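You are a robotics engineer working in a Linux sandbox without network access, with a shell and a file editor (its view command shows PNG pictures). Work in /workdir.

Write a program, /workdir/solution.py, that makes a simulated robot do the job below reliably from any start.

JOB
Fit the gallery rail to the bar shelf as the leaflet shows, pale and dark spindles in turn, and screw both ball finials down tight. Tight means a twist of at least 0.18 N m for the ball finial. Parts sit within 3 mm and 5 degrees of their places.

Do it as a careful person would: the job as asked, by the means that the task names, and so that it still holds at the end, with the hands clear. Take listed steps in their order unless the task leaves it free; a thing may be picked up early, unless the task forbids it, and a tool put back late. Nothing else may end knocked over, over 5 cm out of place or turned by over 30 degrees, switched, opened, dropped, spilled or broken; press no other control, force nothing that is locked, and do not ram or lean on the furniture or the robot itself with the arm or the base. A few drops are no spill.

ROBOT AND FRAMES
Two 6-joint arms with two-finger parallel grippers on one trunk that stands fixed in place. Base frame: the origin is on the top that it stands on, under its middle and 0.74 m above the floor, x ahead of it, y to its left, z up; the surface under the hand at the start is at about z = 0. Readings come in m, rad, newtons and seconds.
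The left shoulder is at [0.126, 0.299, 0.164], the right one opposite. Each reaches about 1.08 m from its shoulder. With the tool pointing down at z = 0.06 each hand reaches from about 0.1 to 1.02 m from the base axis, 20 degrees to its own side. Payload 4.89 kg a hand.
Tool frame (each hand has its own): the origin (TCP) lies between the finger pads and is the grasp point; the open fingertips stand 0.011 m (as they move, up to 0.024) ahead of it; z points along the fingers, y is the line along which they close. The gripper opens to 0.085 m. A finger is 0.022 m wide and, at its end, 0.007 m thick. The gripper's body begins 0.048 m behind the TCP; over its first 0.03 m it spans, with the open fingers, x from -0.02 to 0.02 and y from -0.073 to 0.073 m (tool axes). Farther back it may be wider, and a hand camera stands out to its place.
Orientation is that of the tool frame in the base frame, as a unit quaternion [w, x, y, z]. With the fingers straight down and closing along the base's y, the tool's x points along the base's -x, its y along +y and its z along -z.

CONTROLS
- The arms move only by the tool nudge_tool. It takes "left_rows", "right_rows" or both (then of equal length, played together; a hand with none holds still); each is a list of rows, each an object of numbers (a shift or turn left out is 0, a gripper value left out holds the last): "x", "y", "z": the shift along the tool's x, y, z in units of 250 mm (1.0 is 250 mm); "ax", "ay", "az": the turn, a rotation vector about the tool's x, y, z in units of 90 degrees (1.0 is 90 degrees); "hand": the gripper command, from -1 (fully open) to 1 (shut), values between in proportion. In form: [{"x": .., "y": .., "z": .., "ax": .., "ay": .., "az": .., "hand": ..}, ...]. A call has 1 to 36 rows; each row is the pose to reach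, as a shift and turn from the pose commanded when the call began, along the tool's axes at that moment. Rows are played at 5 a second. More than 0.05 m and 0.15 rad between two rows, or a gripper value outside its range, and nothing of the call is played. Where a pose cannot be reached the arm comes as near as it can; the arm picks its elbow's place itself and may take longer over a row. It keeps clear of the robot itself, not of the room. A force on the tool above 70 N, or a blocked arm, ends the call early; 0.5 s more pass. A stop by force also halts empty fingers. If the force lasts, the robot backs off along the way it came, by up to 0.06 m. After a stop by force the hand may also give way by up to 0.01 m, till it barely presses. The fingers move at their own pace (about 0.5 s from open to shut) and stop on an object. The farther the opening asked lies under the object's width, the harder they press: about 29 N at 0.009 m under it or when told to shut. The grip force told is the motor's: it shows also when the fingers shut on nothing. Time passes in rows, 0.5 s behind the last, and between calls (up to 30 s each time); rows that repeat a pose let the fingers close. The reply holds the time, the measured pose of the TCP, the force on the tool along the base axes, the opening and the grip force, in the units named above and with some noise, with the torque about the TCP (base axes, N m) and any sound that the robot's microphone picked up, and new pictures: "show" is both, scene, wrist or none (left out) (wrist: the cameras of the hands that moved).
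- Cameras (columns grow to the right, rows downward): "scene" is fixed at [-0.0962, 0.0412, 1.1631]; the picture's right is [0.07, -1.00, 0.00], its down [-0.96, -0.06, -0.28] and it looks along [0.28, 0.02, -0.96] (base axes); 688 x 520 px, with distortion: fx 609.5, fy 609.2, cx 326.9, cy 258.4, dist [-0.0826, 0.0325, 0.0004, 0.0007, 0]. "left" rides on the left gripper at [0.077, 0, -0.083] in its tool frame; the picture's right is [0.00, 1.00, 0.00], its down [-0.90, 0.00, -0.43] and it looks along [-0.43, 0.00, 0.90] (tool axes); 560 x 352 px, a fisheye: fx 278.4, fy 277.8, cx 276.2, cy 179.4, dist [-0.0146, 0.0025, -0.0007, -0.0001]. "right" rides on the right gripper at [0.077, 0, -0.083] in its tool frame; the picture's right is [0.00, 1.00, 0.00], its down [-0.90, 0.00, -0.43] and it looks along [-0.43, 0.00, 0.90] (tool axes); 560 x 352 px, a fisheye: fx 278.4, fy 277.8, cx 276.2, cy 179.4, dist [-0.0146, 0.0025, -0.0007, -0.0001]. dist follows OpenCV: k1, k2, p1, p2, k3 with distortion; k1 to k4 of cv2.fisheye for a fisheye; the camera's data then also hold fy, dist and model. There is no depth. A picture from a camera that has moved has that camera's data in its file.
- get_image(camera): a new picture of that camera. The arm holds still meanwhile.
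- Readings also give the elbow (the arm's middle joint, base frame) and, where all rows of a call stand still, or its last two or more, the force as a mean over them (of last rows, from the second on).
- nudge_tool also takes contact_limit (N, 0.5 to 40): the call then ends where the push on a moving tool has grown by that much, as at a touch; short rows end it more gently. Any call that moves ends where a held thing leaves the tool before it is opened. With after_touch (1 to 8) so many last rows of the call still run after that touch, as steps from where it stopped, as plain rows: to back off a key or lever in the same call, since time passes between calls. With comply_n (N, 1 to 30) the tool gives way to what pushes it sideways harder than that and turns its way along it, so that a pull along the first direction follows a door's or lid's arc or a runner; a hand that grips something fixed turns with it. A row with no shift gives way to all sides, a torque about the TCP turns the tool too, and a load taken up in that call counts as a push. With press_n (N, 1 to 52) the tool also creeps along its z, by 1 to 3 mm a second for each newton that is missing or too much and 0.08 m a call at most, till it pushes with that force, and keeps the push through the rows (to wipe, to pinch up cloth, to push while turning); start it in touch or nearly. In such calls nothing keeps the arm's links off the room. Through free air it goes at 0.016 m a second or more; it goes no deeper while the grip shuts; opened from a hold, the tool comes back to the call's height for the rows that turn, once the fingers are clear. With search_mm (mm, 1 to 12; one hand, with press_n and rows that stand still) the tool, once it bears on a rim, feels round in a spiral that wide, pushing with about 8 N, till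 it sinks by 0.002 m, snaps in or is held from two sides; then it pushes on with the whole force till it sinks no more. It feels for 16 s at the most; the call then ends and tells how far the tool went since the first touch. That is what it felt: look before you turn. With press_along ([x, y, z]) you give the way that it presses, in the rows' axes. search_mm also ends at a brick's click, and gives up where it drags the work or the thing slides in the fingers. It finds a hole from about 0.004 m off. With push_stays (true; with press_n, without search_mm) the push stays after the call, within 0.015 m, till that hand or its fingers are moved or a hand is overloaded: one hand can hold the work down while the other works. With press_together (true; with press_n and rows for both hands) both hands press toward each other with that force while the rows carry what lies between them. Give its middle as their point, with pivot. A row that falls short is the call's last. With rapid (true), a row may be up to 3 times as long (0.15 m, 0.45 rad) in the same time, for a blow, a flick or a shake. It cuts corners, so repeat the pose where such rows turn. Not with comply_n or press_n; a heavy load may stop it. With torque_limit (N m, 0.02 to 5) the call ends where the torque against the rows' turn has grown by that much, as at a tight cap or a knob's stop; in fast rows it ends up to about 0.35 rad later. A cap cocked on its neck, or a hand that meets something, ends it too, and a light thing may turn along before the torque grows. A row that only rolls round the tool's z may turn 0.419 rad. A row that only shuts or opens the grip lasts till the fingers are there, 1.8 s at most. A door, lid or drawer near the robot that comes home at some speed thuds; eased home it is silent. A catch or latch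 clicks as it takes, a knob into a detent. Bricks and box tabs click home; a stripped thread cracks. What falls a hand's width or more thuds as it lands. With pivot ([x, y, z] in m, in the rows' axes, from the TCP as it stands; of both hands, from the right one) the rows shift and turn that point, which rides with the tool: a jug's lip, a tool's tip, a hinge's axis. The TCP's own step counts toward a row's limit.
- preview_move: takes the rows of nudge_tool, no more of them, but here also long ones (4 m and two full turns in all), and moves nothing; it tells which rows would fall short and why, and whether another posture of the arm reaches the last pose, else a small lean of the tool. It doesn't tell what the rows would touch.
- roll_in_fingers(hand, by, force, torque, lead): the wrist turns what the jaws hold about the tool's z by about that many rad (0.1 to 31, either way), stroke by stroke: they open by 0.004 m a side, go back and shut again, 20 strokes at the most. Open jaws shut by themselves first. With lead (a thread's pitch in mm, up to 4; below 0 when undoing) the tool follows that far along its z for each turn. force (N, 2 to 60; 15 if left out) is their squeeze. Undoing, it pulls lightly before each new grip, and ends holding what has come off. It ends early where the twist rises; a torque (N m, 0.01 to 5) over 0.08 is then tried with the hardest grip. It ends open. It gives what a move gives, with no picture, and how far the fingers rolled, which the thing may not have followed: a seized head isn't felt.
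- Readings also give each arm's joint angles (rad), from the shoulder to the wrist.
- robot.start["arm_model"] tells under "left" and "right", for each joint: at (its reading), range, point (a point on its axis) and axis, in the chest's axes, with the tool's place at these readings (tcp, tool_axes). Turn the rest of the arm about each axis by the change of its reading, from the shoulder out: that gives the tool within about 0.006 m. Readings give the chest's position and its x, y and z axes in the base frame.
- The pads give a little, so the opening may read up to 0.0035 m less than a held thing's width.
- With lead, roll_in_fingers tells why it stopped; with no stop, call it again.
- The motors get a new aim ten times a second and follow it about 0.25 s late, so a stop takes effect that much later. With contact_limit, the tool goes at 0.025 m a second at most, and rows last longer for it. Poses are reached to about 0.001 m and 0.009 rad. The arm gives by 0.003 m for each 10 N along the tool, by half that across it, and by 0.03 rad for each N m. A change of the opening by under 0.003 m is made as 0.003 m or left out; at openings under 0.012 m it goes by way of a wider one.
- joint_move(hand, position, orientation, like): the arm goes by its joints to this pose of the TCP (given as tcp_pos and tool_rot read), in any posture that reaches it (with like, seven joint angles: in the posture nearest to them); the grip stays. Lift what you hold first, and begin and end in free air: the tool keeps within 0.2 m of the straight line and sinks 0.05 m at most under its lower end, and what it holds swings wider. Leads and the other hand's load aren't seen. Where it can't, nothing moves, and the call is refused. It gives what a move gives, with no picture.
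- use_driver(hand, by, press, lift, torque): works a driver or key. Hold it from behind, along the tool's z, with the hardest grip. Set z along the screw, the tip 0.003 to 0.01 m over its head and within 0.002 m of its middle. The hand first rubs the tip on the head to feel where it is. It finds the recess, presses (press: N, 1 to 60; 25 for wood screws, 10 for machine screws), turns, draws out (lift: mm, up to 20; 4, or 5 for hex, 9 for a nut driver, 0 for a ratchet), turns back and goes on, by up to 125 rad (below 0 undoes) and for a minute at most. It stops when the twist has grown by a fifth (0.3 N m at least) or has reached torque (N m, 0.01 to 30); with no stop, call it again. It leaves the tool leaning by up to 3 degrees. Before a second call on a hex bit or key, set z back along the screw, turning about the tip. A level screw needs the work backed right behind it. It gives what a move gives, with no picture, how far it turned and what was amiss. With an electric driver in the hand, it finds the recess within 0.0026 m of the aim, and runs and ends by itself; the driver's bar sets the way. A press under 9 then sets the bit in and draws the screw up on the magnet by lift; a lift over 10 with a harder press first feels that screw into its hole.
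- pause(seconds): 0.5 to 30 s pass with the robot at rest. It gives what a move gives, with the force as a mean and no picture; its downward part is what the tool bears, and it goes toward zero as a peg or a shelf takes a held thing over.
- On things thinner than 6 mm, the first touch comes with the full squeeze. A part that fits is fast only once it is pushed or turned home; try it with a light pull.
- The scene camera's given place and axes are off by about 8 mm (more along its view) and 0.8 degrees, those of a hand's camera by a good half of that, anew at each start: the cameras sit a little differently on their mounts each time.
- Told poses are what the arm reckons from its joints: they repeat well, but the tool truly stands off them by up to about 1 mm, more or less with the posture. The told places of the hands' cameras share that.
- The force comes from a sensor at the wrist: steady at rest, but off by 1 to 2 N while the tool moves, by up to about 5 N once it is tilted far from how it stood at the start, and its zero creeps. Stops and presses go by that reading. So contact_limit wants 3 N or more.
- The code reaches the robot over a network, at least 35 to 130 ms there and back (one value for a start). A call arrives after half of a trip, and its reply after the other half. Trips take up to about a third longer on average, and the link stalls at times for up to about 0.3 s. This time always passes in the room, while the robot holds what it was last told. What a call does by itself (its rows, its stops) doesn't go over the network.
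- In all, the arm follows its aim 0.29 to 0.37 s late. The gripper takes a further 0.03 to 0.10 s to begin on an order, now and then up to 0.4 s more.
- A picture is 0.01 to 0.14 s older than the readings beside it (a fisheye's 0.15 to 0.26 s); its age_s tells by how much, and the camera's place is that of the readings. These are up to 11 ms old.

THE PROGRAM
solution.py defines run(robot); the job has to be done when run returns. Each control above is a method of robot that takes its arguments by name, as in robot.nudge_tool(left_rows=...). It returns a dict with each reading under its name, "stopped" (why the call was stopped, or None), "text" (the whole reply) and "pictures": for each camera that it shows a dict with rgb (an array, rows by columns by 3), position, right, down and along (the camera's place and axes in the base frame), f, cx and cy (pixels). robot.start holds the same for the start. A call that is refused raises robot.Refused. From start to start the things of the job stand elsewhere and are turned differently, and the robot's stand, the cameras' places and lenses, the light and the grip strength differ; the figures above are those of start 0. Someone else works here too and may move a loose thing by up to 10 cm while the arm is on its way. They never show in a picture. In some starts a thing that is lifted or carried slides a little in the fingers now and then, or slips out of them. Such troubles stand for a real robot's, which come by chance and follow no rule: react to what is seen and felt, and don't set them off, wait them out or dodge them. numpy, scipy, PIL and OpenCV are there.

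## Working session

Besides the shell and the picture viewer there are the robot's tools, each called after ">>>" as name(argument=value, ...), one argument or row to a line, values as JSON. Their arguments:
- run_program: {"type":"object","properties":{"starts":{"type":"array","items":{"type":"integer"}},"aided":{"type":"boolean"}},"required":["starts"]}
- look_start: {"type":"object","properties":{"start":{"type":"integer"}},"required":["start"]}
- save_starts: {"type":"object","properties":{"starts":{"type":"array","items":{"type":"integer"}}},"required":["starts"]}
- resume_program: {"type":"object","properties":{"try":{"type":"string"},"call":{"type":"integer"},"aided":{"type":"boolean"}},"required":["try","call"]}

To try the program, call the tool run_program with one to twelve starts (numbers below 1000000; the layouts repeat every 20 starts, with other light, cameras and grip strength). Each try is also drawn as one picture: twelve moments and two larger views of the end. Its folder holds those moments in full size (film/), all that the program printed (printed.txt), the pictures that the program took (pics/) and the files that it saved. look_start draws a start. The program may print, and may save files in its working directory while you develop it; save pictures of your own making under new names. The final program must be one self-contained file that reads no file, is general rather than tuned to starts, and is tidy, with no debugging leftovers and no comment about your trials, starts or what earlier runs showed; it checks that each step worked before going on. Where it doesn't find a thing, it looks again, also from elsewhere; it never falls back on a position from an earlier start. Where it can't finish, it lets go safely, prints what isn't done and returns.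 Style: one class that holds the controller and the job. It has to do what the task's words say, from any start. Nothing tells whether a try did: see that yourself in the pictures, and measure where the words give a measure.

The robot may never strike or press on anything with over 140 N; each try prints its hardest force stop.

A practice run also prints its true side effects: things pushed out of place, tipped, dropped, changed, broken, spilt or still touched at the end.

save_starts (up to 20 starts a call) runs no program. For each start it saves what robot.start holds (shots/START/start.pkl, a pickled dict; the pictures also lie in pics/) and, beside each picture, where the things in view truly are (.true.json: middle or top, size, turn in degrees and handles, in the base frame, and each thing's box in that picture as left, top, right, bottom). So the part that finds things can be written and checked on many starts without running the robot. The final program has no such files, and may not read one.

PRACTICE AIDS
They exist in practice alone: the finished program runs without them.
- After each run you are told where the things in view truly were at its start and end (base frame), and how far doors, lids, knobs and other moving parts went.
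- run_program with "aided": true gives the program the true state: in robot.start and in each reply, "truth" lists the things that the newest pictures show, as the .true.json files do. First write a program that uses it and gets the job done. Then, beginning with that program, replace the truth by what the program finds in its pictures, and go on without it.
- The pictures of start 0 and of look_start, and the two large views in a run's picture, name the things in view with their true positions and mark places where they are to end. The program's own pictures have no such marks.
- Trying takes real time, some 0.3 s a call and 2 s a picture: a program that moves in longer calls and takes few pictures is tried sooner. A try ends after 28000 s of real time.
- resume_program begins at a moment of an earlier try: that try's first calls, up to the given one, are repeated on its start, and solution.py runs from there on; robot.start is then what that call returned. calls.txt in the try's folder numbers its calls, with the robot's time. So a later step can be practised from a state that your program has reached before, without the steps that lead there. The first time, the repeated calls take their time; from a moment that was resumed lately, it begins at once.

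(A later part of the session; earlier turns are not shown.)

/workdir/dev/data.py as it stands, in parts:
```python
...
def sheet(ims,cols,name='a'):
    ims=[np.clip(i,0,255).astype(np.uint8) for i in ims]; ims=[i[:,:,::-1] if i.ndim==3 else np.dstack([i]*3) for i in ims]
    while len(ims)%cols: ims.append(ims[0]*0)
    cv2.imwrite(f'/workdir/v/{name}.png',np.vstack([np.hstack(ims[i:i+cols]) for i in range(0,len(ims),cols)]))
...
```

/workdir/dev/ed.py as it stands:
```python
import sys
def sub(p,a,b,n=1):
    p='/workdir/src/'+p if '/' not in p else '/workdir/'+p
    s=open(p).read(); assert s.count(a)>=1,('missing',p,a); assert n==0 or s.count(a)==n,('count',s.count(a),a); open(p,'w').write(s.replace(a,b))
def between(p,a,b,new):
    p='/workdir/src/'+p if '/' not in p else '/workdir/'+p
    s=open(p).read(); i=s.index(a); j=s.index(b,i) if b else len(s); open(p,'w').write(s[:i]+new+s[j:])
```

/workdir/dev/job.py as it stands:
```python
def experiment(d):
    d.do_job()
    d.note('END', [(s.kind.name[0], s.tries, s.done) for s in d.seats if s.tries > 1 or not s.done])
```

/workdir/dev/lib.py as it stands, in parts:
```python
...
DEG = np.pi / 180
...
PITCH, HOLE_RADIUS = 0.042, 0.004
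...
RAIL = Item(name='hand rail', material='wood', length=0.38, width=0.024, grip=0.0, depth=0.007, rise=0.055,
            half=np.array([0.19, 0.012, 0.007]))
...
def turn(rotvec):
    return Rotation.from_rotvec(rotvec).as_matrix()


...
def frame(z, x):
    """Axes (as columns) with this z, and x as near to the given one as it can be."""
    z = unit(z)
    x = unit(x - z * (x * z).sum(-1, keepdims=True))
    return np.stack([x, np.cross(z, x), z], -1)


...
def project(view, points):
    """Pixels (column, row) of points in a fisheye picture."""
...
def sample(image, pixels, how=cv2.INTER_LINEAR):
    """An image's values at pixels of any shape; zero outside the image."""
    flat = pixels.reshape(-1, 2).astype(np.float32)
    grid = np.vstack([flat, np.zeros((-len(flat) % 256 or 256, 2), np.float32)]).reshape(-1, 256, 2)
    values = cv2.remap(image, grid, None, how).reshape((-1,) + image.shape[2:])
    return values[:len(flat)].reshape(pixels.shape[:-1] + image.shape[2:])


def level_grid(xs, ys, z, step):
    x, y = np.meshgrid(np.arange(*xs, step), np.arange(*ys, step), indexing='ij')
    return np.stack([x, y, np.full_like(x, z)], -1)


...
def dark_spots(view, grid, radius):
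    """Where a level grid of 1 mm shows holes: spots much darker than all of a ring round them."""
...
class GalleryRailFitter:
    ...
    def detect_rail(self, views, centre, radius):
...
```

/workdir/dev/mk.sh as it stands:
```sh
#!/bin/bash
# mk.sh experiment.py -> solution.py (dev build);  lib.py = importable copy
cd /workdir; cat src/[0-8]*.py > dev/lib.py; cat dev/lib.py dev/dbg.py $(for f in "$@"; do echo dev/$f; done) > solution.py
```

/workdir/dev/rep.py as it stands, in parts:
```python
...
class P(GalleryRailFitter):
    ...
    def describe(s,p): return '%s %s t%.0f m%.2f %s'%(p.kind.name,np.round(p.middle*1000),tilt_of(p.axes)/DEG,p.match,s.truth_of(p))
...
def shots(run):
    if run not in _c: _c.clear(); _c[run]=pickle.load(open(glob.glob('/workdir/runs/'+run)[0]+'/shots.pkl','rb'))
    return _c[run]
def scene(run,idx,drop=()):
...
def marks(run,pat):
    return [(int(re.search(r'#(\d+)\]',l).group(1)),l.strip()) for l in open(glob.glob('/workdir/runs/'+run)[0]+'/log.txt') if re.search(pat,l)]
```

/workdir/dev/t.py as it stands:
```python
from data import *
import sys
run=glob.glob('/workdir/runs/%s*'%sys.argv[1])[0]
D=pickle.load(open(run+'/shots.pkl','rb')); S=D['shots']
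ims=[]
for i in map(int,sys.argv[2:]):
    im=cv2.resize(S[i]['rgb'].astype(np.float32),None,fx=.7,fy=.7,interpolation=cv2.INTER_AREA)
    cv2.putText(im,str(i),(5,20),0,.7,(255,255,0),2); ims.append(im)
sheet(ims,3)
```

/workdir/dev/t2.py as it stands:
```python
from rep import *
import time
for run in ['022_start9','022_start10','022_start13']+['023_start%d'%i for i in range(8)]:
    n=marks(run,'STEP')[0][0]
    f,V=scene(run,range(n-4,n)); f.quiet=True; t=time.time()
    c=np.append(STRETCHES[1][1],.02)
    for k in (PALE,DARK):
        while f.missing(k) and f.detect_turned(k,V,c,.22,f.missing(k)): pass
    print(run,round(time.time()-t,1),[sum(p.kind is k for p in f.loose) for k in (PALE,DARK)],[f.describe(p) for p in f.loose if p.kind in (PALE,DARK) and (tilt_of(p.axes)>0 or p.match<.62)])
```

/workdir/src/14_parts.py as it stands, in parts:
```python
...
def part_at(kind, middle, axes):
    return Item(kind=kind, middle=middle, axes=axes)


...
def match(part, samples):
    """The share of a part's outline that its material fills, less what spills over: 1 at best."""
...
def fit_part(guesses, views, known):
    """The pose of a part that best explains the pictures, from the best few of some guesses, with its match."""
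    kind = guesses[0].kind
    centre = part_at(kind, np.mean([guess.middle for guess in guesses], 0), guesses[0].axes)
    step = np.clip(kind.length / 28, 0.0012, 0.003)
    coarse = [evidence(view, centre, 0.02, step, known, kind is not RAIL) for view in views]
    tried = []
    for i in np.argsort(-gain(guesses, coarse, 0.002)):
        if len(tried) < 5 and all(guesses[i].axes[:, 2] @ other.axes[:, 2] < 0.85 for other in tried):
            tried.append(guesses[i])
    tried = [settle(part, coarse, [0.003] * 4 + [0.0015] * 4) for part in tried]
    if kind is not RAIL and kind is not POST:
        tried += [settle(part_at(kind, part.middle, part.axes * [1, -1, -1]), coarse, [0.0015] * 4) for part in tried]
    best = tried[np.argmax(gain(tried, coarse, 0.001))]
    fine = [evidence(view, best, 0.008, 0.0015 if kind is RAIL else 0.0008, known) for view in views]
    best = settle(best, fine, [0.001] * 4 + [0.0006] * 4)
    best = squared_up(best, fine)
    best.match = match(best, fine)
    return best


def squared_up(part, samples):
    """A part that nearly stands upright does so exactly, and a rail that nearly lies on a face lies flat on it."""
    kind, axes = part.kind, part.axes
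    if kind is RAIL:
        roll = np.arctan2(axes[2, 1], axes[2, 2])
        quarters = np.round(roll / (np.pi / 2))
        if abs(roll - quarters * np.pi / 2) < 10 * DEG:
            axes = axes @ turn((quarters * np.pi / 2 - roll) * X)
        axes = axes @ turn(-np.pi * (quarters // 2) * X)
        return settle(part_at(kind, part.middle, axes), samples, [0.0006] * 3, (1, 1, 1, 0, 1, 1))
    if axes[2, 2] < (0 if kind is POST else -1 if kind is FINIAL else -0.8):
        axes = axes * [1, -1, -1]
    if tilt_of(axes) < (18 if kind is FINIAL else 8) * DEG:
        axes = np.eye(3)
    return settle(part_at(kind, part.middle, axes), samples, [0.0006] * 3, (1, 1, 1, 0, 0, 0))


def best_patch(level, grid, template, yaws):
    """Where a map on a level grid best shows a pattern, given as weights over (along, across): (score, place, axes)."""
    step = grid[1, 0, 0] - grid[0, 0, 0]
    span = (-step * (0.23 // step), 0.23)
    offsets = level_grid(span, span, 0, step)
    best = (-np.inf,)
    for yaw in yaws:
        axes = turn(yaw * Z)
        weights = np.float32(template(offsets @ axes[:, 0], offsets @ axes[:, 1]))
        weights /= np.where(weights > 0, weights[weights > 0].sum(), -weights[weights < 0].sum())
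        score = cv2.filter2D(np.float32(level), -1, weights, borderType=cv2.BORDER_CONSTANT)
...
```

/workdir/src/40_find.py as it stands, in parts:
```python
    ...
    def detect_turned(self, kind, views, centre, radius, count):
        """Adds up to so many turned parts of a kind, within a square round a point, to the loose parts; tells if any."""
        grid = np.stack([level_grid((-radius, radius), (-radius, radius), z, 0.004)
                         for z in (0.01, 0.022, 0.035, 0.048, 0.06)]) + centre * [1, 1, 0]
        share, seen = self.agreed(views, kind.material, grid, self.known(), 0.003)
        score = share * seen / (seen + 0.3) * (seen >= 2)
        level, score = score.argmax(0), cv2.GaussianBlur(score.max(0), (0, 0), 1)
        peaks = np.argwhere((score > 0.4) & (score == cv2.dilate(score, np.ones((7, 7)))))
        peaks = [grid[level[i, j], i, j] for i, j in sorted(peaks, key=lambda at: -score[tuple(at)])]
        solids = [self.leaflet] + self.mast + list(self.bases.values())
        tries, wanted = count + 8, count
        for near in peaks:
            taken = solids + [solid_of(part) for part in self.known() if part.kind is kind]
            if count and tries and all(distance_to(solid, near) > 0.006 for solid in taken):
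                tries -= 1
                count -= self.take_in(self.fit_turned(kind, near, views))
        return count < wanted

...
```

View /workdir/v/a.png

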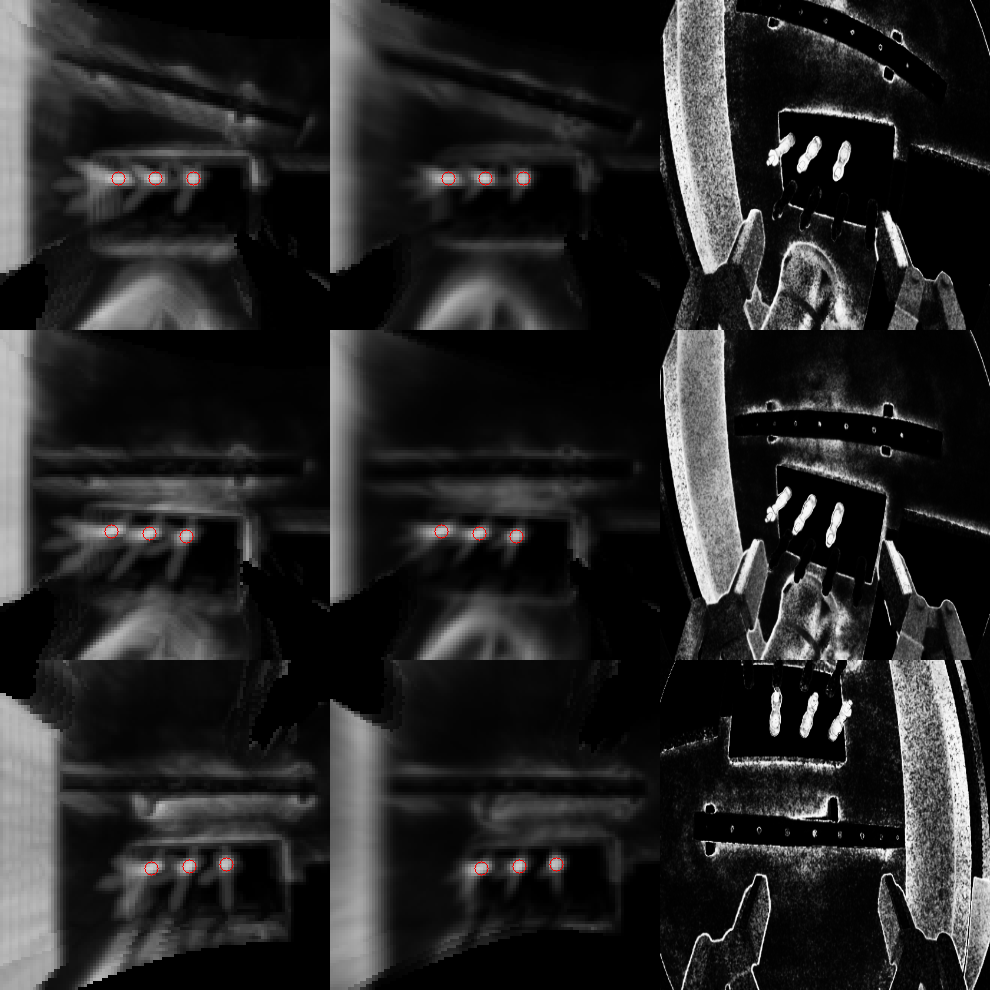

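```bash
cd /workdir/dev; python - <<'E'
from ed import *
sub('40_find.py','''        score = share * seen / (seen + 0.3) * (seen >= 2)
''','''        narrow = [cv2.morphologyEx(layer, cv2.MORPH_TOPHAT, np.ones((11, 11))) for layer in share]
        score = narrow * seen / (seen + 0.3) * (seen >= 2)
''')
sub('40_find.py','score > 0.4) & (score ==','score > 0.35) & (score ==')
E
./mk.sh job.py; time python t2.py
```

```text
022_start9 1.3 [4, 3] []
022_start10 1.3 [4, 3] []
022_start13 1.4 [4, 3] []
023_start0 1.3 [4, 3] ['pale spindle [179. 518.  33.] t90 m0.80 err[-10.6  27.5 -20.2] tilt 0']
023_start1 1.3 [4, 3] []
023_start2 1.4 [4, 3] []
023_start3 1.3 [4, 3] []
023_start4 1.4 [4, 3] []
023_start5 1.5 [4, 3] []
023_start6 1.3 [4, 3] []
023_start7 1.3 [4, 3] []
real	0m16.540s
user	0m24.497s
sys	0m0.401s
```

```bash
cd /workdir; grep -n "rail" runs/023_start6/log.txt | cut -c1-170 | head -50; grep "rail" runs/023_start0/log.txt | cut -c1-170 | head -12; cd dev; python t.py 023_start0 90 91 92 109 110 111
```

```text
8:[42 96 #18]   found hand rail [371.6 363.   21.6] t111 m0.74 err[ 0.6 -1.   0.6] tilt 0
194:[332 732 #98] STEP hand rail -0.0 1
195:[338 743 #101]   found hand rail [372.1 366.4  22. ] t133 m0.87 err[1.1 2.4 1. ] tilt 0
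198:[346 761 #105]   rejected hand rail [372.4 363.4  13.4] t121 m0.61 err[ 1.4 -0.6 -7.6] tilt 0
199:[346 761 #105] SETBACK the hand rail has been moved
200:[346 761 #105] STEP hand rail -0.0 2
201:[353 770 #108]   rejected hand rail [373.5 365.3  13.3] t90 m0.32 err[ 2.5  1.3 -7.7] tilt 0
204:[369 804 #115]   found hand rail [371.4 363.1  22. ] t111 m0.74 err[ 0.4 -0.9  1. ] tilt 0
205:[375 818 #118]   found hand rail [370.7 363.6  22.3] t101 m0.86 err[-0.3 -0.4  1.3] tilt 0
209:[381 830 #119] SETBACK the fingers did not close on the hand rail
210:[381 830 #119] STEP hand rail -0.0 3
211:[388 846 #122]   found hand rail [360.9 370.2  19.7] t104 m0.80 err[ 0.9  5.2 -1.3] tilt 0
216:[394 857 #123] SETBACK the fingers did not close on the hand rail
217:[394 857 #123] STEP hand rail -0.0 4
219:[402 878 #126]   rejected hand rail [349.8 341.7  28.7] t90 m0.14 err[ 29.8 -21.3   9.7] tilt 4
220:[408 895 #129]   found hand rail [320.8 357.2  20.3] t4 m0.83 err[ 0.8 -5.8  1.3] tilt 4
221:[408 895 #129] SETBACK the hand rail was not where it had been
222:[408 895 #129] STEP hand rail -0.0 5
223:[416 918 #132]   found hand rail [320.8 362.3  18.2] t3 m0.77 err[ 0.8 -0.7 -0.8] tilt 4
226:[420 926 #133] SETBACK the fingers stopped 7 mm short of the hand rail
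227:[420 926 #133] STEP hand rail -0.0 6
228:[427 939 #136]   found hand rail [320.4 364.   19.8] t11 m0.85 err[0.4 1.  0.8] tilt 4
231:[431 949 #137] SETBACK the fingers stopped 7 mm short of the hand rail
232:[431 949 #137] STEP hand rail -0.0 7
233:[438 964 #140]   found hand rail [320.9 363.4  18.9] t3 m0.82 err[ 0.9  0.4 -0.1] tilt 4
238:[445 978 #142]   rail in hand [ 0.3  0.4  0.7  0.7 -0.   0.4] 0.99
242:[450 989 #143]   rail in hand [ 0.2 -0.1 -0.2 -1.4 -0.3  0.4] 0.94
244:[454 996 #144]   seat hand rail -0.0 0.69 0
[42 94 #18]   found hand rail [387.5 364.7  17.7] t112 m0.80 err[ 0.5 -1.3  0.7] tilt 3
[321 694 #90] STEP hand rail -0.0 1
[329 719 #93]   rejected hand rail [391.8 374.1  11.6] t123 m0.82 err[ 4.8  8.1 -5.4] tilt 3
[335 728 #96]   rejected hand rail [388.6 362.8   9. ] t119 m0.65 err[ 1.6 -3.2 -8. ] tilt 3
[335 728 #96] SETBACK the hand rail was not where it had been
[335 728 #96] STEP hand rail -0.0 2
[364 786 #109]   found hand rail [387.7 364.3  17.3] t113 m0.79 err[ 0.7 -1.7  0.3] tilt 3
[370 799 #112]   rejected hand rail [390.1 371.   15.1] t121 m0.86 err[ 3.1  5.  -1.9] tilt 3
[377 813 #115]   rejected hand rail [388.5 362.8   9.6] t120 m0.66 err[ 1.5 -3.2 -7.4] tilt 3
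[377 813 #115] SETBACK the hand rail was not where it had been
[377 813 #115] STEP hand rail -0.0 3
[406 871 #128]   found hand rail [387.7 364.6  17.3] t113 m0.79 err[ 0.7 -1.4  0.3] tilt 3
```

View /workdir/v/a.png

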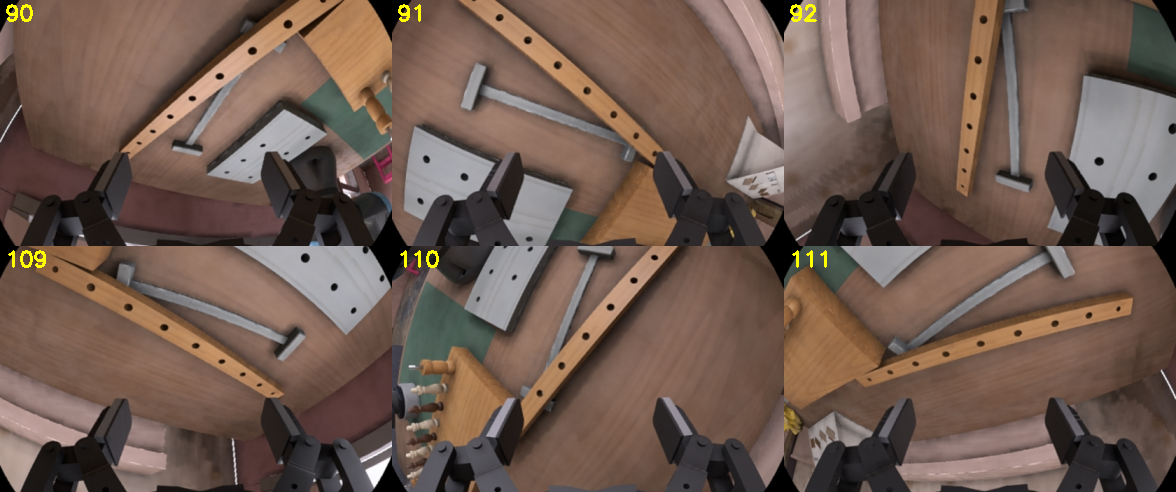

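```bash
cd /workdir/dev; python - <<'E'
from ed import *
sub('14_parts.py','''    best.match = match(best, fine)
    return best
''','''    best.match = match(best, fine)
    return kind is RAIL and by_its_holes(best, views) or best


def by_its_holes(rail, views):
    """A rail that lies on a broad face, measured by the holes in the upper one; None if two views do not show them."""
    along = rail.axes[:, 0]
    axes = frame(np.cross(along, np.cross(Z, along)), along)
    grid = rail.middle + level_grid((-0.24, 0.24), (-0.03, 0.03), RAIL.half[2], 0.001) @ axes.T
    spots = [dark_spots(view, grid, 0.007) for view in views]
    numbers = [np.round((found - rail.middle) @ along / PITCH) for found in spots]

    def moved(p):
        return part_at(RAIL, rail.middle + axes @ p[:3] / 1000, axes @ turn(np.append(0, p[3:]) / 200))

    def misses(p):
        part = moved(p)
        holes = [part.middle + (np.outer(number * PITCH, X) + RAIL.half[2] * Z) @ part.axes.T for number in numbers]
        return [project(view, hole) - project(view, found) for view, hole, found in zip(views, holes, spots)]

    p = np.zeros(5)
    for loss in ('soft_l1', 'cauchy'):
        p = least_squares(lambda p: np.append(np.vstack(misses(p)), 0.03 * p), p, loss=loss).x
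    seen = [number[np.linalg.norm(miss, axis=1) < 1.5] for number, miss in zip(numbers, misses(p))]
    if sum(len(number) > 3 for number in seen) < 2:
        return None
    seen, rail = np.concatenate(seen), moved(p)
    rail.middle += (max(seen.max() - 4, 0) + min(seen.min() + 4, 0)) * PITCH * rail.axes[:, 0]
    rail.match = 1.0
    return rail
''')
E
./mk.sh job.py; cat > t5.py <<'E'
from rep import *
import time, lib
for run in ['022_start9','022_start10','022_start13']+['023_start%d'%i for i in range(8)]:
    for n,l in marks(run,'(found|rejected) hand rail')[:7]:
        k=4 if n==marks(run,'STEP')[0][0] else 3
        f,V=scene(run,range(n-k,n),drop=(RAIL,)); f.quiet=True
        if len({v.hand for v in V})>1: continue
        T=[t for t in f.T if t['name']=='hand rail']
        if not T: continue
        t=time.time(); f.loose=[p for p in f.loose if p.kind is not RAIL]
        f.detect_rail(V,np.array(T[-1]['centre']),.1)
        R=[p for p in f.loose if p.kind is RAIL]
        print(run,n,round(time.time()-t,1),R and (f.describe(R[0]), round(np.degrees(np.arctan2(R[0].axes[1,0],R[0].axes[0,0]))%180,1),T[-1].get('turn')))
E
python t5.py 2>&1 | cut -c1-150
```

```text
022_start9 18 0.8 ('hand rail [381. 412.  21.] t0 m1.00 err[ 0.3 -0.3 -0.2] tilt 0', np.float64(94.2), None)
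022_start9 58 0.7 ('hand rail [381. 412.  21.] t0 m1.00 err[ 0.1 -0.2  0.4] tilt 0', np.float64(94.2), None)
022_start9 109 0.8 ('hand rail [381. 412.  21.] t0 m1.00 err[ 0.2 -0.1  0. ] tilt 0', np.float64(94.2), None)
022_start10 18 0.8 ('hand rail [360. 338.  21.] t0 m1.00 err[-0.1 -0.3 -0. ] tilt 0', np.float64(79.6), None)
022_start10 67 0.7 ('hand rail [360. 338.  21.] t0 m1.00 err[ 0.4  0.1 -0.4] tilt 0', np.float64(79.6), None)
022_start10 106 0.7 ('hand rail [360. 338.  21.] t0 m1.00 err[0.2 0.  0. ] tilt 0', np.float64(79.5), None)
022_start13 18 0.8 ('hand rail [427. 374.  21.] t0 m1.00 err[-0.2  0.4  0.3] tilt 0', np.float64(73.9), None)
022_start13 67 0.6 ('hand rail [427. 374.  21.] t0 m1.00 err[ 0.4 -0.1  0.3] tilt 0', np.float64(73.8), None)
022_start13 103 0.6 ('hand rail [427. 375.  21.] t0 m1.00 err[-0.   0.7  0.1] tilt 0', np.float64(73.9), None)
023_start0 18 0.8 ('hand rail [387. 366.  17.] t3 m1.00 err[0.4 0.3 0.2] tilt 3', np.float64(79.3), None)
023_start0 93 0.6 ('hand rail [387. 366.  17.] t3 m1.00 err[ 0.3  0.4 -0. ] tilt 3', np.float64(79.2), None)
023_start0 96 0.6 ('hand rail [388. 367.  17.] t2 m1.00 err[ 0.6  0.7 -0.3] tilt 3', np.float64(79.2), None)
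023_start0 109 0.6 ('hand rail [388. 366.  16.] t3 m1.00 err[ 0.6  0.2 -0.9] tilt 3', np.float64(79.4), None)
023_start0 112 0.7 ('hand rail [387. 367.  17.] t3 m1.00 err[ 0.3  0.6 -0.1] tilt 3', np.float64(79.3), None)
023_start0 115 0.7 ('hand rail [387. 367.  16.] t2 m1.00 err[ 0.3  0.5 -0.5] tilt 3', np.float64(79.2), None)
023_start0 128 0.8 ('hand rail [387. 366.  17.] t3 m1.00 err[ 0.5 -0.1 -0.4] tilt 3', np.float64(79.4), None)
023_start1 18 0.8 ('hand rail [426. 420.  15.] t2 m1.00 err[-0.2  0.5 -0. ] tilt 2', np.float64(80.9), None)
023_start1 87 0.7 ('hand rail [426. 419.  15.] t2 m1.00 err[ 0.1  0.2 -0.4] tilt 2', np.float64(80.9), None)
023_start2 18 0.8 ('hand rail [354. 384.  21.] t0 m1.00 err[ 0.   0.7 -0.1] tilt 0', np.float64(90.4), None)
023_start2 58 0.7 ('hand rail [354. 383.  20.] t0 m1.00 err[-0.4  0.4 -0.7] tilt 0', np.float64(90.4), None)
023_start2 71 0.6 ('hand rail [354. 383.  20.] t0 m1.00 err[-0.4  0.4 -0.7] tilt 0', np.float64(90.3), None)
023_start2 84 0.8 ('hand rail [354. 383.  21.] t0 m1.00 err[-0.3  0.5 -0.5] tilt 0', np.float64(90.4), None)
023_start2 97 0.7 ('hand rail [354. 383.  21.] t0 m1.00 err[-0.1  0.4 -0.3] tilt 0', np.float64(90.3), None)
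023_start2 110 0.8 ('hand rail [354. 384.  20.] t0 m1.00 err[-0.3  0.6 -0.6] tilt 0', np.float64(90.3), None)
023_start2 123 0.8 ('hand rail [354. 383.  21.] t0 m1.00 err[-0.3  0.4 -0.4] tilt 0', np.float64(90.3), None)
023_start3 18 0.8 ('hand rail [372. 390.  20.] t0 m1.00 err[ 0.7 -0.5 -1.2] tilt 0', np.float64(84.4), None)
023_start3 94 0.6 ('hand rail [371. 391.  20.] t0 m1.00 err[ 0.1 -0.2 -1.1] tilt 0', np.float64(84.3), None)
023_start4 18 0.8 ('hand rail [325. 378.  14.] t90 m0.81 err[0.3 0.1 1.9] tilt 90', np.float64(92.1), None)
023_start4 54 0.8 ('hand rail [325. 378.  13.] t90 m0.88 err[0.2 0.  1.2] tilt 90', np.float64(92.1), None)
023_start4 93 0.8 ('hand rail [325. 379.  13.] t90 m0.88 err[0.2 1.3 0.9] tilt 90', np.float64(92.2), None)
023_start4 97 0.7 ('hand rail [514. 271.   7.] t0 m1.00 err[-0.1  0.4  0.3] tilt 0', np.float64(89.9), None)
023_start5 18 0.8 ('hand rail [371. 476.  21.] t0 m1.00 err[ 0.2  0.6 -0.3] tilt 0', np.float64(78.7), None)
023_start5 76 0.7 ('hand rail [371. 476.  22.] t0 m1.00 err[-0.2  0.5  0.7] tilt 0', np.float64(78.7), None)
023_start5 151 0.6 ('hand rail [371. 476.  21.] t0 m1.00 err[-0.2  0.6  0.4] tilt 0', np.float64(78.7), None)
023_start6 18 0.8 ('hand rail [372. 364.  21.] t0 m1.00 err[ 0.7 -0.   0.1] tilt 0', np.float64(89.4), None)
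023_start6 101 0.6 ('hand rail [372. 364.  21.] t0 m1.00 err[0.5 0.1 0.4] tilt 0', np.float64(89.4), None)
023_start6 105 0.7 ('hand rail [371. 364.  21.] t0 m1.00 err[0.4 0.3 0. ] tilt 0', np.float64(89.4), None)
023_start6 108 0.7 ('hand rail [372. 365.  21.] t0 m1.00 err[0.9 0.7 0.3] tilt 0', np.float64(89.5), None)
023_start6 115 0.7 ('hand rail [372. 364.  21.] t0 m1.00 err[ 0.7  0.1 -0.1] tilt 0', np.float64(89.4), None)
023_start6 118 0.7 ('hand rail [371. 364.  21.] t0 m1.00 err[0.4 0.4 0.3] tilt 0', np.float64(89.3), None)
023_start6 122 0.7 ('hand rail [360. 364.  21.] t0 m1.00 err[ 0.1 -0.8  0.2] tilt 0', np.float64(91.8), None)
023_start7 18 0.8 ('hand rail [393. 392.  14.] t90 m0.92 err[-0.8 -0.5  1.5] tilt 90', np.float64(91.5), None)
023_start7 67 0.6 ('hand rail [394. 391.  12.] t90 m0.89 err[-0.1 -0.7 -0. ] tilt 90', np.float64(91.4), None)
023_start7 121 0.7 ('hand rail [394. 393.  13.] t90 m0.84 err[-0.3  1.3  1.2] tilt 90', np.float64(91.3), None)
023_start7 125 0.6 ('hand rail [534. 252.   7.] t0 m1.00 err[-0.5  1.9 -0.3] tilt 180', np.float64(89.6), None)
```

```bash
cd /workdir/dev; python - <<'E'
from ed import *
sub('14_parts.py','''    def misses(p):
        part = moved(p)
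        holes = [part.middle + (np.outer(number * PITCH, X) + RAIL.half[2] * Z) @ part.axes.T for number in numbers]
        return [project(view, hole) - project(view, found) for view, hole, found in zip(views, holes, spots)]
''','''    def holes(p, view, number):
        part = moved(p)
        return project(view, part.middle + (np.outer(number * PITCH, X) + RAIL.half[2] * Z) @ part.axes.T)

    def misses(p):
        return [holes(p, view, number) - project(view, found) for view, number, found in zip(views, numbers, spots)]
''')
sub('14_parts.py','''    if sum(len(number) > 3 for number in seen) < 2:
        return None
    seen, rail = np.concatenate(seen), moved(p)
    rail.middle += (max(seen.max() - 4, 0) + min(seen.min() + 4, 0)) * PITCH * rail.axes[:, 0]
    rail.match = 1.0
    return rail
''','''    if sum(len(number) > 3 for number in seen) < 2:
        return None
    seen, rail = np.concatenate(seen), moved(p)
    rail.middle += (max(seen.max() - 4, 0) + min(seen.min() + 4, 0)) * PITCH * rail.axes[:, 0]
    rail.match = len(seen) / sum(sample(view.free, holes(p, view, np.arange(-4, 5))).sum() for view in views)
    return rail if rail.match > 0.7 else None
''')
sub('14_parts.py','None if two views do not show them.','None if they do not show there.')
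sub('14_parts.py','< 10 * DEG:\n            axes = axes @ turn((quarters','< 30 * DEG:\n            axes = axes @ turn((quarters')
E
./mk.sh job.py; python t5.py 2>&1 | awk '{print $1,$2,$(NF-11),$(NF-10),$(NF-9),$(NF-8),$(NF-7)}' | grep -o "^[^ ]* [0-9]*\|t[0-9]* m[0-9.]*" | paste -sd' ' | fold -w 200;  python t5.py | grep -o "m[01]\.[0-9]*" | sort | uniq -c | paste -sd' '
```

```text
022_start9 18 t0 m1.00 022_start9 58 t0 m0.93 022_start9 109 t0 m1.00 022_start10 18 t0 m1.00 022_start10 67 t0 m1.00 022_start10 106 t0 m0.95 022_start13 18 t0 m0.89 022_start13 67 t0 m0.91 022_start
13 103 t0 m0.99 023_start0 18 t2 m1.00 023_start0 93 t3 m0.91 023_start0 96 t2 m1.00 023_start0 109 t3 m0.96 023_start0 112 t3 m1.00 023_start0 115 t2 m1.00 023_start0 128 t3 m0.97 023_start1 18 t2 m0
.97 023_start1 87 t2 m0.96 023_start2 18 t0 m0.97 023_start2 58 t0 m0.96 023_start2 71 t0 m0.96 023_start2 84 t0 m0.96 023_start2 97 t0 m0.96 023_start2 110 t0 m0.96 023_start2 123 t0 m0.96 023_start3
 18 t0 m1.00 023_start3 94 t0 m0.98 023_start4 18 t90 m0.81 023_start4 54 t90 m0.88 023_start4 93 t90 m0.88 023_start4 97 t0 m0.91 023_start5 18 t0 m0.97 023_start5 76 t0 m0.96 023_start5 151 t0 m1.00
 023_start6 18 t0 m1.00 023_start6 101 t0 m1.00 023_start6 105 t0 m1.00 023_start6 108 t0 m1.00 023_start6 115 t0 m1.00 023_start6 118 t0 m0.92 023_start6 122 t0 m1.00 023_start7 18 t90 m0.92 023_star
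t7 67 t90 m0.89 023_start7 121 t90 m0.84 023_start7 125 t0 m0.91
      1 m0.81       1 m0.84       2 m0.88       2 m0.89       4 m0.91       2 m0.92       1 m0.93       1 m0.95       9 m0.96       4 m0.97       1 m0.98       1 m0.99      16 m1.00
```

```bash
cd /workdir; grep -n "SETBACK" runs/023_start2/log.txt | head -3; awk 'NR>=60 && NR<=125' runs/023_start2/log.txt | grep -v "seat \(pale\|dark\)" | cut -c1-150 | head -70; echo; grep -h -A1 "lined up" runs/02[23]_*/log.txt | grep "sank" | awk '{gsub(/[\[\]]/," "); print $7}' | awk '$1>5 && $1<35' | sort -n | paste -sd' '
```

```text
85:[176 366 #61] SETBACK no loose pale spindle was found
95:[211 431 #77] SETBACK no loose pale spindle was found
109:[247 500 #93] SETBACK no loose pale spindle was found
[124 266 #42] move right lean -12 open 32 cost 0.2/0.4 to seat [129.4  90.7  65.4] t0
[126 272 #43]   still 0.81
[128 276 #43]   gripped 0.0145 [ 0.  -0.3  0. ] [-0.9 -0.5  0. ]
[131 282 #44] shelf 0.9 [ 0.2 -0.   0. ] 0.14
[132 283 #44]   lined up [-0.2  0.1 32.4] 0.3
[133 286 #44]   sank [11.8 -0.2 10.2] [0.1 0.5 1. ]
[136 290 #44]   lined up [ 1.3  0.6 12.8] 0.3
[137 292 #44]   hop [0.3 0.6] [0.  0.6 7.1] [-0.2  0.4  0. ]
[138 294 #44]   sank [ 0.1  0.7 -0.2] [-0.7 -0.8  5.7]
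[142 299 #45] shelf 0.94 [-0.2 -0.1  0. ] -0.09
[142 299 #45] STEP pale spindle -0.126 1
[154 323 #51]   rejected dark spindle [624.4  61.5  40.7] t96 m0.41 err[ 361.4 -287.5  -12.3] tilt 0
[161 339 #54]   found end post [ 316.7 -317.9   16.3] t89 m0.88 err[-0.3  2.1  5.3] tilt 90
[161 339 #54]   found end post [ 147.5 -319.    32.2] t0 m0.90 err[0.5 0.  2.2] tilt 0
[161 339 #54]   found ball finial [ 242.8 -173.9   18. ] t0 m0.87 err[-0.2  0.1  1. ] tilt 0
[161 339 #54]   found ball finial [ 148.  -173.1   14.1] t79 m0.86 err[ 1.  -0.1  1.1] tilt 81
[161 339 #54]   rejected dark spindle [ 198.8 -168.3    9.5] t77 m0.48 err[ -64.2 -517.3  -43.5] tilt 0
[161 339 #54]   rejected dark spindle [ 195.  -169.     9.5] t120 m0.41 err[ -68.  -518.   -43.5] tilt 0
[170 357 #58]   found hand rail [353.4 381.9  22.2] t0 m0.80 err[-0.6 -1.1  1.2] tilt 0
[170 357 #58]   found dark spindle [269.3 449.8  52.9] t0 m0.70 err[ 0.3  0.8 -0.1] tilt 0
[170 357 #58]   found dark spindle [266.2 400.3  50.9] t0 m0.74 err[ 0.2  1.3 -2.1] tilt 0
[170 357 #58]   found dark spindle [262.8 349.5  50.8] t0 m0.75 err[-0.2  0.5 -2.2] tilt 0
[176 366 #61] SETBACK no loose pale spindle was found
[176 366 #61] STEP pale spindle -0.126 2
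[190 393 #67]   found end post [ 316.6 -318.3   16.3] t89 m0.87 err[-0.4  1.7  5.3] tilt 90
[190 393 #67]   found end post [ 147.1 -319.4   32. ] t0 m0.90 err[ 0.1 -0.4  2. ] tilt 0
[190 393 #67]   found ball finial [ 147.8 -173.5   14. ] t79 m0.86 err[ 0.8 -0.5  1. ] tilt 81
[190 393 #67]   found ball finial [ 242.7 -174.4   17.5] t0 m0.86 err[-0.3 -0.4  0.5] tilt 0
[199 410 #71]   found hand rail [353.4 381.9  22.5] t0 m0.80 err[-0.6 -1.1  1.5] tilt 0
[199 410 #71]   found dark spindle [262.8 349.6  51. ] t0 m0.76 err[-0.2  0.6 -2. ] tilt 0
[199 410 #71]   found dark spindle [269.3 449.6  53.7] t0 m0.68 err[0.3 0.6 0.7] tilt 0
[199 410 #71]   found dark spindle [266.3 400.2  50.9] t0 m0.73 err[ 0.3  1.2 -2.1] tilt 0
[211 431 #77] SETBACK no loose pale spindle was found
[211 431 #77] STEP pale spindle -0.126 3
[219 447 #80]   found end post [ 316.7 -318.7   15.3] t89 m0.88 err[-0.3  1.3  4.3] tilt 90
[219 447 #80]   found end post [ 147.3 -318.9   32.4] t0 m0.90 err[0.3 0.1 2.4] tilt 0
[219 447 #80]   found ball finial [ 147.8 -173.3   13.9] t79 m0.86 err[ 0.8 -0.3  0.9] tilt 81
[219 447 #80]   found ball finial [ 242.7 -174.2   17.8] t0 m0.86 err[-0.3 -0.2  0.8] tilt 0
[228 464 #84]   found hand rail [353.7 381.9  22.1] t0 m0.80 err[-0.3 -1.1  1.1] tilt 0
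[228 464 #84]   found dark spindle [266.3 400.4  51.2] t0 m0.72 err[ 0.3  1.4 -1.8] tilt 0
[228 464 #84]   found dark spindle [262.9 349.6  50.8] t0 m0.76 err[-0.1  0.6 -2.2] tilt 0
[228 464 #84]   found dark spindle [269.5 449.4  53.6] t0 m0.71 err[0.5 0.4 0.6] tilt 0
[247 500 #93]   found end post [ 316.5 -318.2   16.2] t90 m0.87 err[-0.5  1.8  5.2] tilt 90
[247 500 #93]   found end post [ 147.1 -319.2   31.9] t0 m0.90 err[ 0.1 -0.2  1.9] tilt 0
[247 500 #93]   found ball finial [ 148.  -173.2   14. ] t79 m0.85 err[ 1.  -0.2  1. ] tilt 81
[247 500 #93]   found ball finial [ 242.8 -174.2   17.7] t0 m0.85 err[-0.2 -0.2  0.7] tilt 0
[247 500 #93] SETBACK no loose pale spindle was found
[247 500 #93] STEP pale spindle -0.126 4
[257 518 #97]   found hand rail [353.8 381.9  22.2] t0 m0.80 err[-0.2 -1.1  1.2] tilt 0
[257 518 #97]   found dark spindle [263.1 349.5  51. ] t0 m0.76 err[ 0.1  0.5 -2. ] tilt 0
[257 518 #97]   found dark spindle [266.5 400.4  51.5] t0 m0.71 err[ 0.5  1.4 -1.5] tilt 0
[257 518 #97]   found dark spindle [269.5 449.7  53.2] t0 m0.72 err[0.5 0.7 0.2] tilt 0
[276 553 #106]   found end post [ 316.6 -318.1   16.3] t89 m0.87 err[-0.4  1.9  5.3] tilt 90
[276 553 #106]   found end post [ 147.3 -319.2   31.9] t0 m0.90 err[ 0.3 -0.2  1.9] tilt 0
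[276 553 #106]   found ball finial [ 148.  -173.1   14.2] t77 m0.85 err[ 1.  -0.1  1.2] tilt 81
[276 553 #106]   found ball finial [ 242.9 -174.2   17.7] t0 m0.86 err[-0.1 -0.2  0.7] tilt 0
[285 570 #110]   found hand rail [353.6 382.   22.3] t0 m0.80 err[-0.4 -1.   1.3] tilt 0
[285 570 #110]   found dark spindle [269.3 450.1  52.9] t0 m0.69 err[ 0.3  1.1 -0.1] tilt 0
[285 570 #110]   found dark spindle [266.3 400.6  50.8] t0 m0.75 err[ 0.3  1.6 -2.2] tilt 0
[285 570 #110]   found dark spindle [262.9 349.7  50.9] t0 m0.77 err[-0.1  0.7 -2.1] tilt 0
[285 570 #110] SETBACK no loose pale spindle was found
[285 570 #110] STEP pale spindle -0.126 5
[305 607 #119]   found end post [ 316.4 -317.6   16.6] t89 m0.88 err[-0.6  2.4  5.6] tilt 90

5.1 5.4 5.4 5.4 5.5 5.6 5.7 5.7 5.8 5.8 6.1 6.1 6.4 6.6 7.9 8.3 8.5 8.7 8.7 8.8 8.9 9. 9. 9. 9. 9.1 9.2 9.2 9.2 9.2 9.2 9.2 9.3 9.3 9.3 9.3 9.4 9.4 9.4 9.4 9.5 9.5 9.5 9.6 9.6 9.6 9.6 9.6 9.6 9.7 9.7 9.7 9.7 9.7 9.7 9.8 9.8 9.8 9.8 9.8 9.8 9.8 9.8 9.9 9.9 9.9 9.9 9.9 9.9 10. 10. 10. 10. 10.1 10.1 10.1 10.1 10.2 10.2 10.2 10.2 10.3 10.3 10.5 10.6 10.6 10.7 10.8 11.2 12. 13.1 13.2 14. 14. 14. 24.3 24.7 25.8 27.3
```

```bash
cd /workdir; for f in runs/02[23]_*/log.txt; do awk -v f=$f '/sank/{split($0,a,/[][]/); n=split(a[4],b," "); if (b[3]>20 && b[3]<30 && b[1]^2+b[2]^2>64){c=9; print "==",f}} c>0{print substr($0,1,110); c--}' $f | grep -v "seat \(pale\|dark\)"; done
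```

```text
== runs/023_start2/log.txt
[104 226 #35]   sank [12.3 -0.9 27.3] [ 0.  -0.1  0.7]
[105 227 #35]   lined up [ 0.1 -0.1 13. ] 0.1
[106 229 #35]   hop [ 0.1 -0.1] [0.3 0.  7. ] [0.1 0.  0.5]
[107 231 #35]   sank [0.4 0.6 2.3] [-0.4  0.4  0.4]
[111 236 #36] shelf 0.92 [-0.4 -0.1  0. ] -0.1
[118 250 #39]   closer 0.01
== runs/023_start5/log.txt
[59 142 #23]   sank [11.9 -0.2 25.8] [-0.3  0.5 -0.3]
[60 144 #23]   lined up [-0.2 -0.5 13.1] 0.2
[61 146 #23]   hop [-0.2 -0.5] [0.3 0.4 9.8] [-0.2 -0.1  7.8]
[62 147 #23]   hop [0.8 0.5] [1.3 1.4 9.4] [-0.2 -0.2  7.7]
[63 149 #23]   hop [-0.2  0.5] [0.1 1.1 9.2] [-0.1 -0.5  6.6]
[64 151 #23]   hop [-1.2 -1.5] [-1.1 -1.2  9.1] [-0.8 -0.5  5.7]
[65 153 #23]   hop [1.8 1.5] [2.2 2.  8.9] [-0.5 -0.1  5.7]
[66 155 #23]   hop [-1.2 -0.5] [-0.8 -0.4  9. ] [-0.3 -0.4  5.3]
[67 157 #23]   hop [ 0.8 -0.5] [ 1.4 -0.4  8.9] [-0.6 -0.1  5.2]
```

```bash
cd /workdir/dev; cat > t4.py <<'E'
from rep import *
D=shots('023_start2')
ims=[]
for i in range(35,40):
    f,V=scene('023_start2',[i]); v=V[0]; im=v.rgb.copy()
    for z in (0,):
        for x,y in product(np.arange(-.07,.071,.01),(-.055,.055)):
            cv2.circle(im,project(v,[x,y,z]).astype(int),1,(255,255,0),-1)
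        for y in np.arange(-.055,.056,.01):
            cv2.circle(im,project(v,[.07,y,z]).astype(int),1,(255,255,0),-1)
    ims.append(im)
sheet(ims[:4],2)
E
python t4.py
```

```text
(no output)
```

View /workdir/v/a.png

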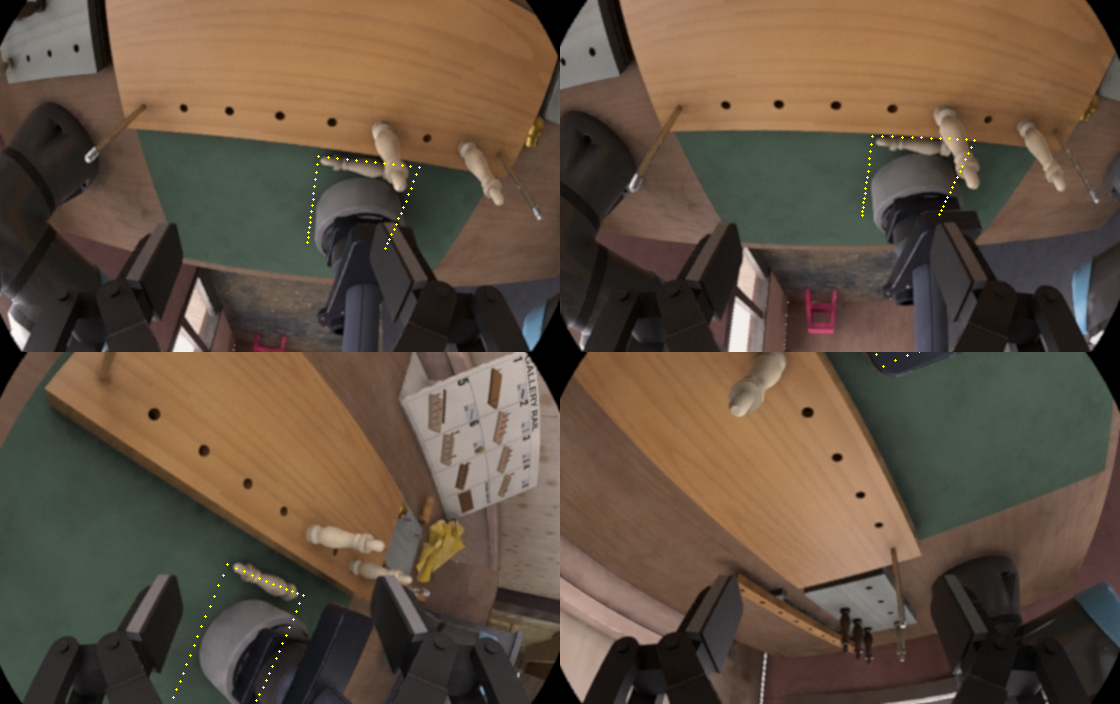

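```bash
cd /workdir/dev; cat > t4.py <<'E'
from rep import *
ims=[]
for run in ('023_start2','023_start5','023_start6'):
    D=shots(run); n=len(D['shots'])
    g=np.stack([level_grid((-.1,.12),(-.11,.11),z,.004) for z in np.arange(0.002,.22,.004)])
    out=np.zeros(g.shape[:-1]); 
    for i in range(19,n):
        f,V=scene(run,[i]); v=V[0]
        px=project(v,g); s=v.shares
        bg=cv2.erode(np.float32(s['mat']+s['wood']+s['table']>.8),np.ones((3,3)))
        front=((g-v.eye)@v.axes[:,2])>0
        out+=sample(bg*v.free,px)*front*(np.linalg.norm(g-v.eye,axis=-1)<.45)
    occ=out<1.5
    up=lambda a:cv2.resize(np.float32(a)/max(a.max(),1)*255,None,fx=5,fy=5,interpolation=0)
    ims+=[up(occ[3])[::-1],up(occ[12])[::-1],up(occ[20])[::-1],up(occ.sum(2))[::-1]]
    for k in (1,3,6,9,12,16,20,25,30):
        ij=np.argwhere(occ[k]&(np.abs(g[k,...,1])<.06)&(g[k,...,0]>0)); 
        if len(ij): P=g[k][ij[:,0],ij[:,1]]; print(run,round(P[0,2],3),'xmax',round(P[:,0].max(),3),'y',P[P[:,0]>.02][:,1].min().round(3) if (P[:,0]>.02).any() else '',P[P[:,0]>.02][:,1].max().round(3) if (P[:,0]>.02).any() else '')
sheet(ims,4)
E
python t4.py | awk '{printf "%s | ", $0; if (NR%3==0) print ""}'
```

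```text
023_start2 0.006 xmax 0.052 y -0.046 0.046 | 023_start2 0.014 xmax 0.06 y -0.046 0.05 | 023_start2 0.026 xmax 0.096 y -0.046 0.05 | 
023_start2 0.038 xmax 0.072 y -0.046 0.046 | 023_start2 0.05 xmax 0.068 y -0.042 0.046 | 023_start2 0.066 xmax 0.088 y -0.042 0.042 | 
023_start2 0.082 xmax 0.084 y -0.034 0.038 | 023_start2 0.102 xmax 0.108 y -0.026 0.03 | 023_start2 0.122 xmax 0.084 y -0.058 0.018 | 
023_start5 0.006 xmax 0.028 y -0.046 0.046 | 023_start5 0.014 xmax 0.032 y -0.046 0.046 | 023_start5 0.026 xmax 0.044 y -0.046 0.046 | 
023_start5 0.038 xmax 0.052 y -0.046 0.046 | 023_start5 0.05 xmax 0.052 y -0.046 0.046 | 023_start5 0.066 xmax 0.048 y -0.038 0.038 | 
023_start5 0.082 xmax 0.064 y -0.034 0.034 | 023_start5 0.102 xmax 0.072 y -0.026 0.03 | 023_start5 0.122 xmax 0.072 y -0.022 0.014 | 
023_start6 0.006 xmax 0.044 y -0.046 0.046 | 023_start6 0.014 xmax 0.052 y -0.046 0.046 | 023_start6 0.026 xmax 0.052 y -0.046 0.046 | 
023_start6 0.038 xmax 0.052 y -0.046 0.046 | 023_start6 0.05 xmax 0.052 y -0.042 0.046 | 023_start6 0.066 xmax 0.06 y -0.042 0.042 | 
023_start6 0.082 xmax 0.064 y -0.038 0.034 | 023_start6 0.102 xmax 0.072 y -0.026 0.03 | 023_start6 0.122 xmax 0.072 y -0.01 0.046 | 
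```

View /workdir/v/a.png

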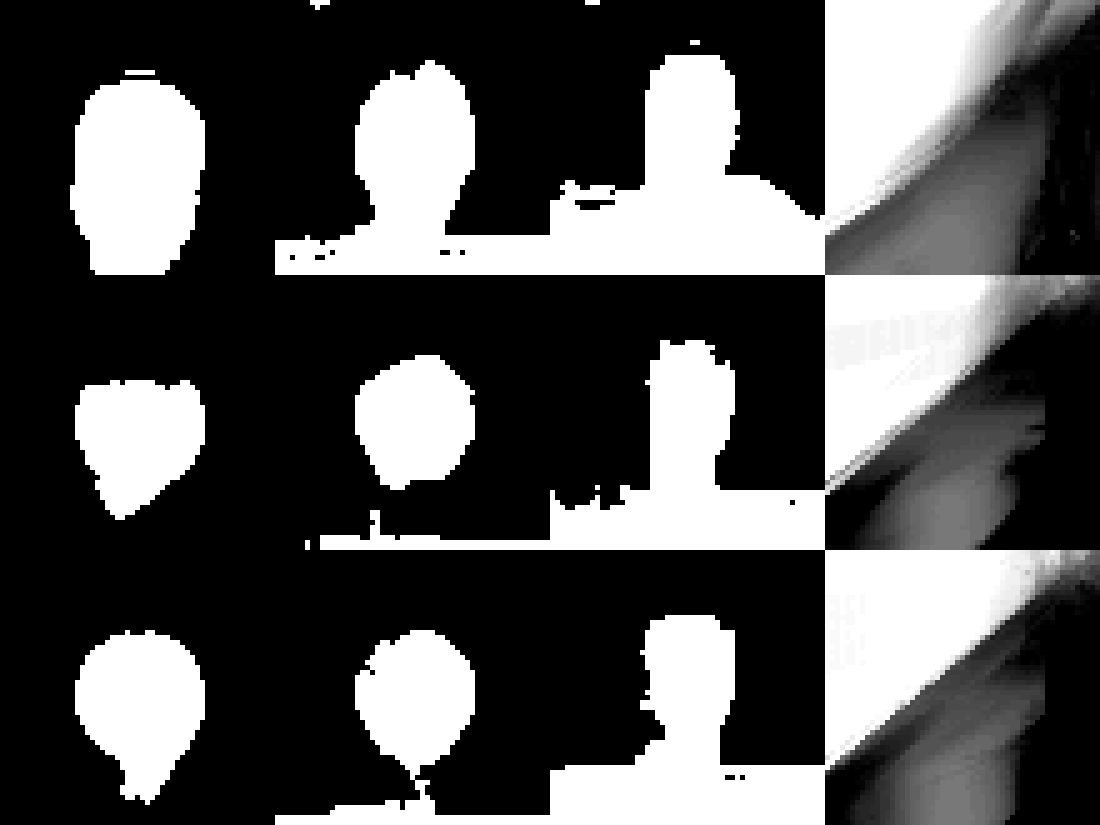

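```bash
cd /workdir; grep -n "SETBACK" runs/022_start9/log.txt | head -4; n=$(grep -n "SETBACK" runs/022_start9/log.txt | head -1 | cut -d: -f1); sed -n "$((n-8)),$((n+14))p" runs/022_start9/log.txt | cut -c1-140; grep leaflet runs/022_start9/log.txt
```

```text
49:[101 226 #34] SETBACK the fingers stopped 10 mm short of the pale spindle
119:[204 434 #58] SETBACK the dark spindle was not where it had been
246:[414 1083 #125] SETBACK the part slipped from the fingers
253:[437 1130 #135] SETBACK no way was found to take the ball finial
[87 196 #29]   sank [ 0.   1.  -0.1] [-0.6 -2.5  5. ]
[91 202 #30] shelf 0.99 [ 0.1 -0.3  0. ] -0.06
[91 202 #30]   seat pale spindle 0.126 0.75
[91 202 #30]   seat pale spindle 0.042 0.64
[91 202 #30] STEP pale spindle -0.042 1
[97 216 #33]   found pale spindle [189.8 440.   51.7] t0 m0.89 err[-0.2  0.  -1.3] tilt 0
[97 216 #33] move right lean -25 open 32 cost 0.4/0.7 to seat [148.7 133.6  65.8] t0
[99 221 #34]   still 0.81
[101 226 #34] SETBACK the fingers stopped 10 mm short of the pale spindle
[101 226 #34] STEP pale spindle -0.042 2
[108 240 #37]   found pale spindle [189.9 439.7  52.2] t0 m0.89 err[-0.1 -0.3 -0.8] tilt 0
[108 240 #37] move right lean -12 open 32 cost 0.5/0.7 to seat [148.7 133.6  65.8] t0
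[110 245 #38]   still 0.8
[112 250 #38]   gripped 0.0143 [ 0.8 -0.2  1.2] [ 0.6  0.7 -0.4]
[115 255 #39] shelf 0.97 [0.1 0.2 0. ] 0.15
[116 257 #39]   lined up [-0.3  0.2 32.1] 0.2
[117 260 #39]   sank [11.7  0.9  9.6] [ 0.  -0.9  0.2]
[120 264 #39]   lined up [-0.1  0.7 12.8] 0.2
[121 266 #39]   hop [-0.1 -0.3] [-0.5  0.2  7.2] [-0.4  1.3  0. ]
[122 268 #39]   sank [-0.3  0.2 -0.1] [-0.2 -2.3  4.9]
[126 274 #40] shelf 0.98 [ 0.1 -0.2  0. ] -0.1
[126 274 #40]   seat pale spindle 0.126 0.79
[126 274 #40]   seat pale spindle 0.042 0.72
[16 41 #6] leaflet 0.8594 [ 0.4 -0.3  0. ] -91.5
```

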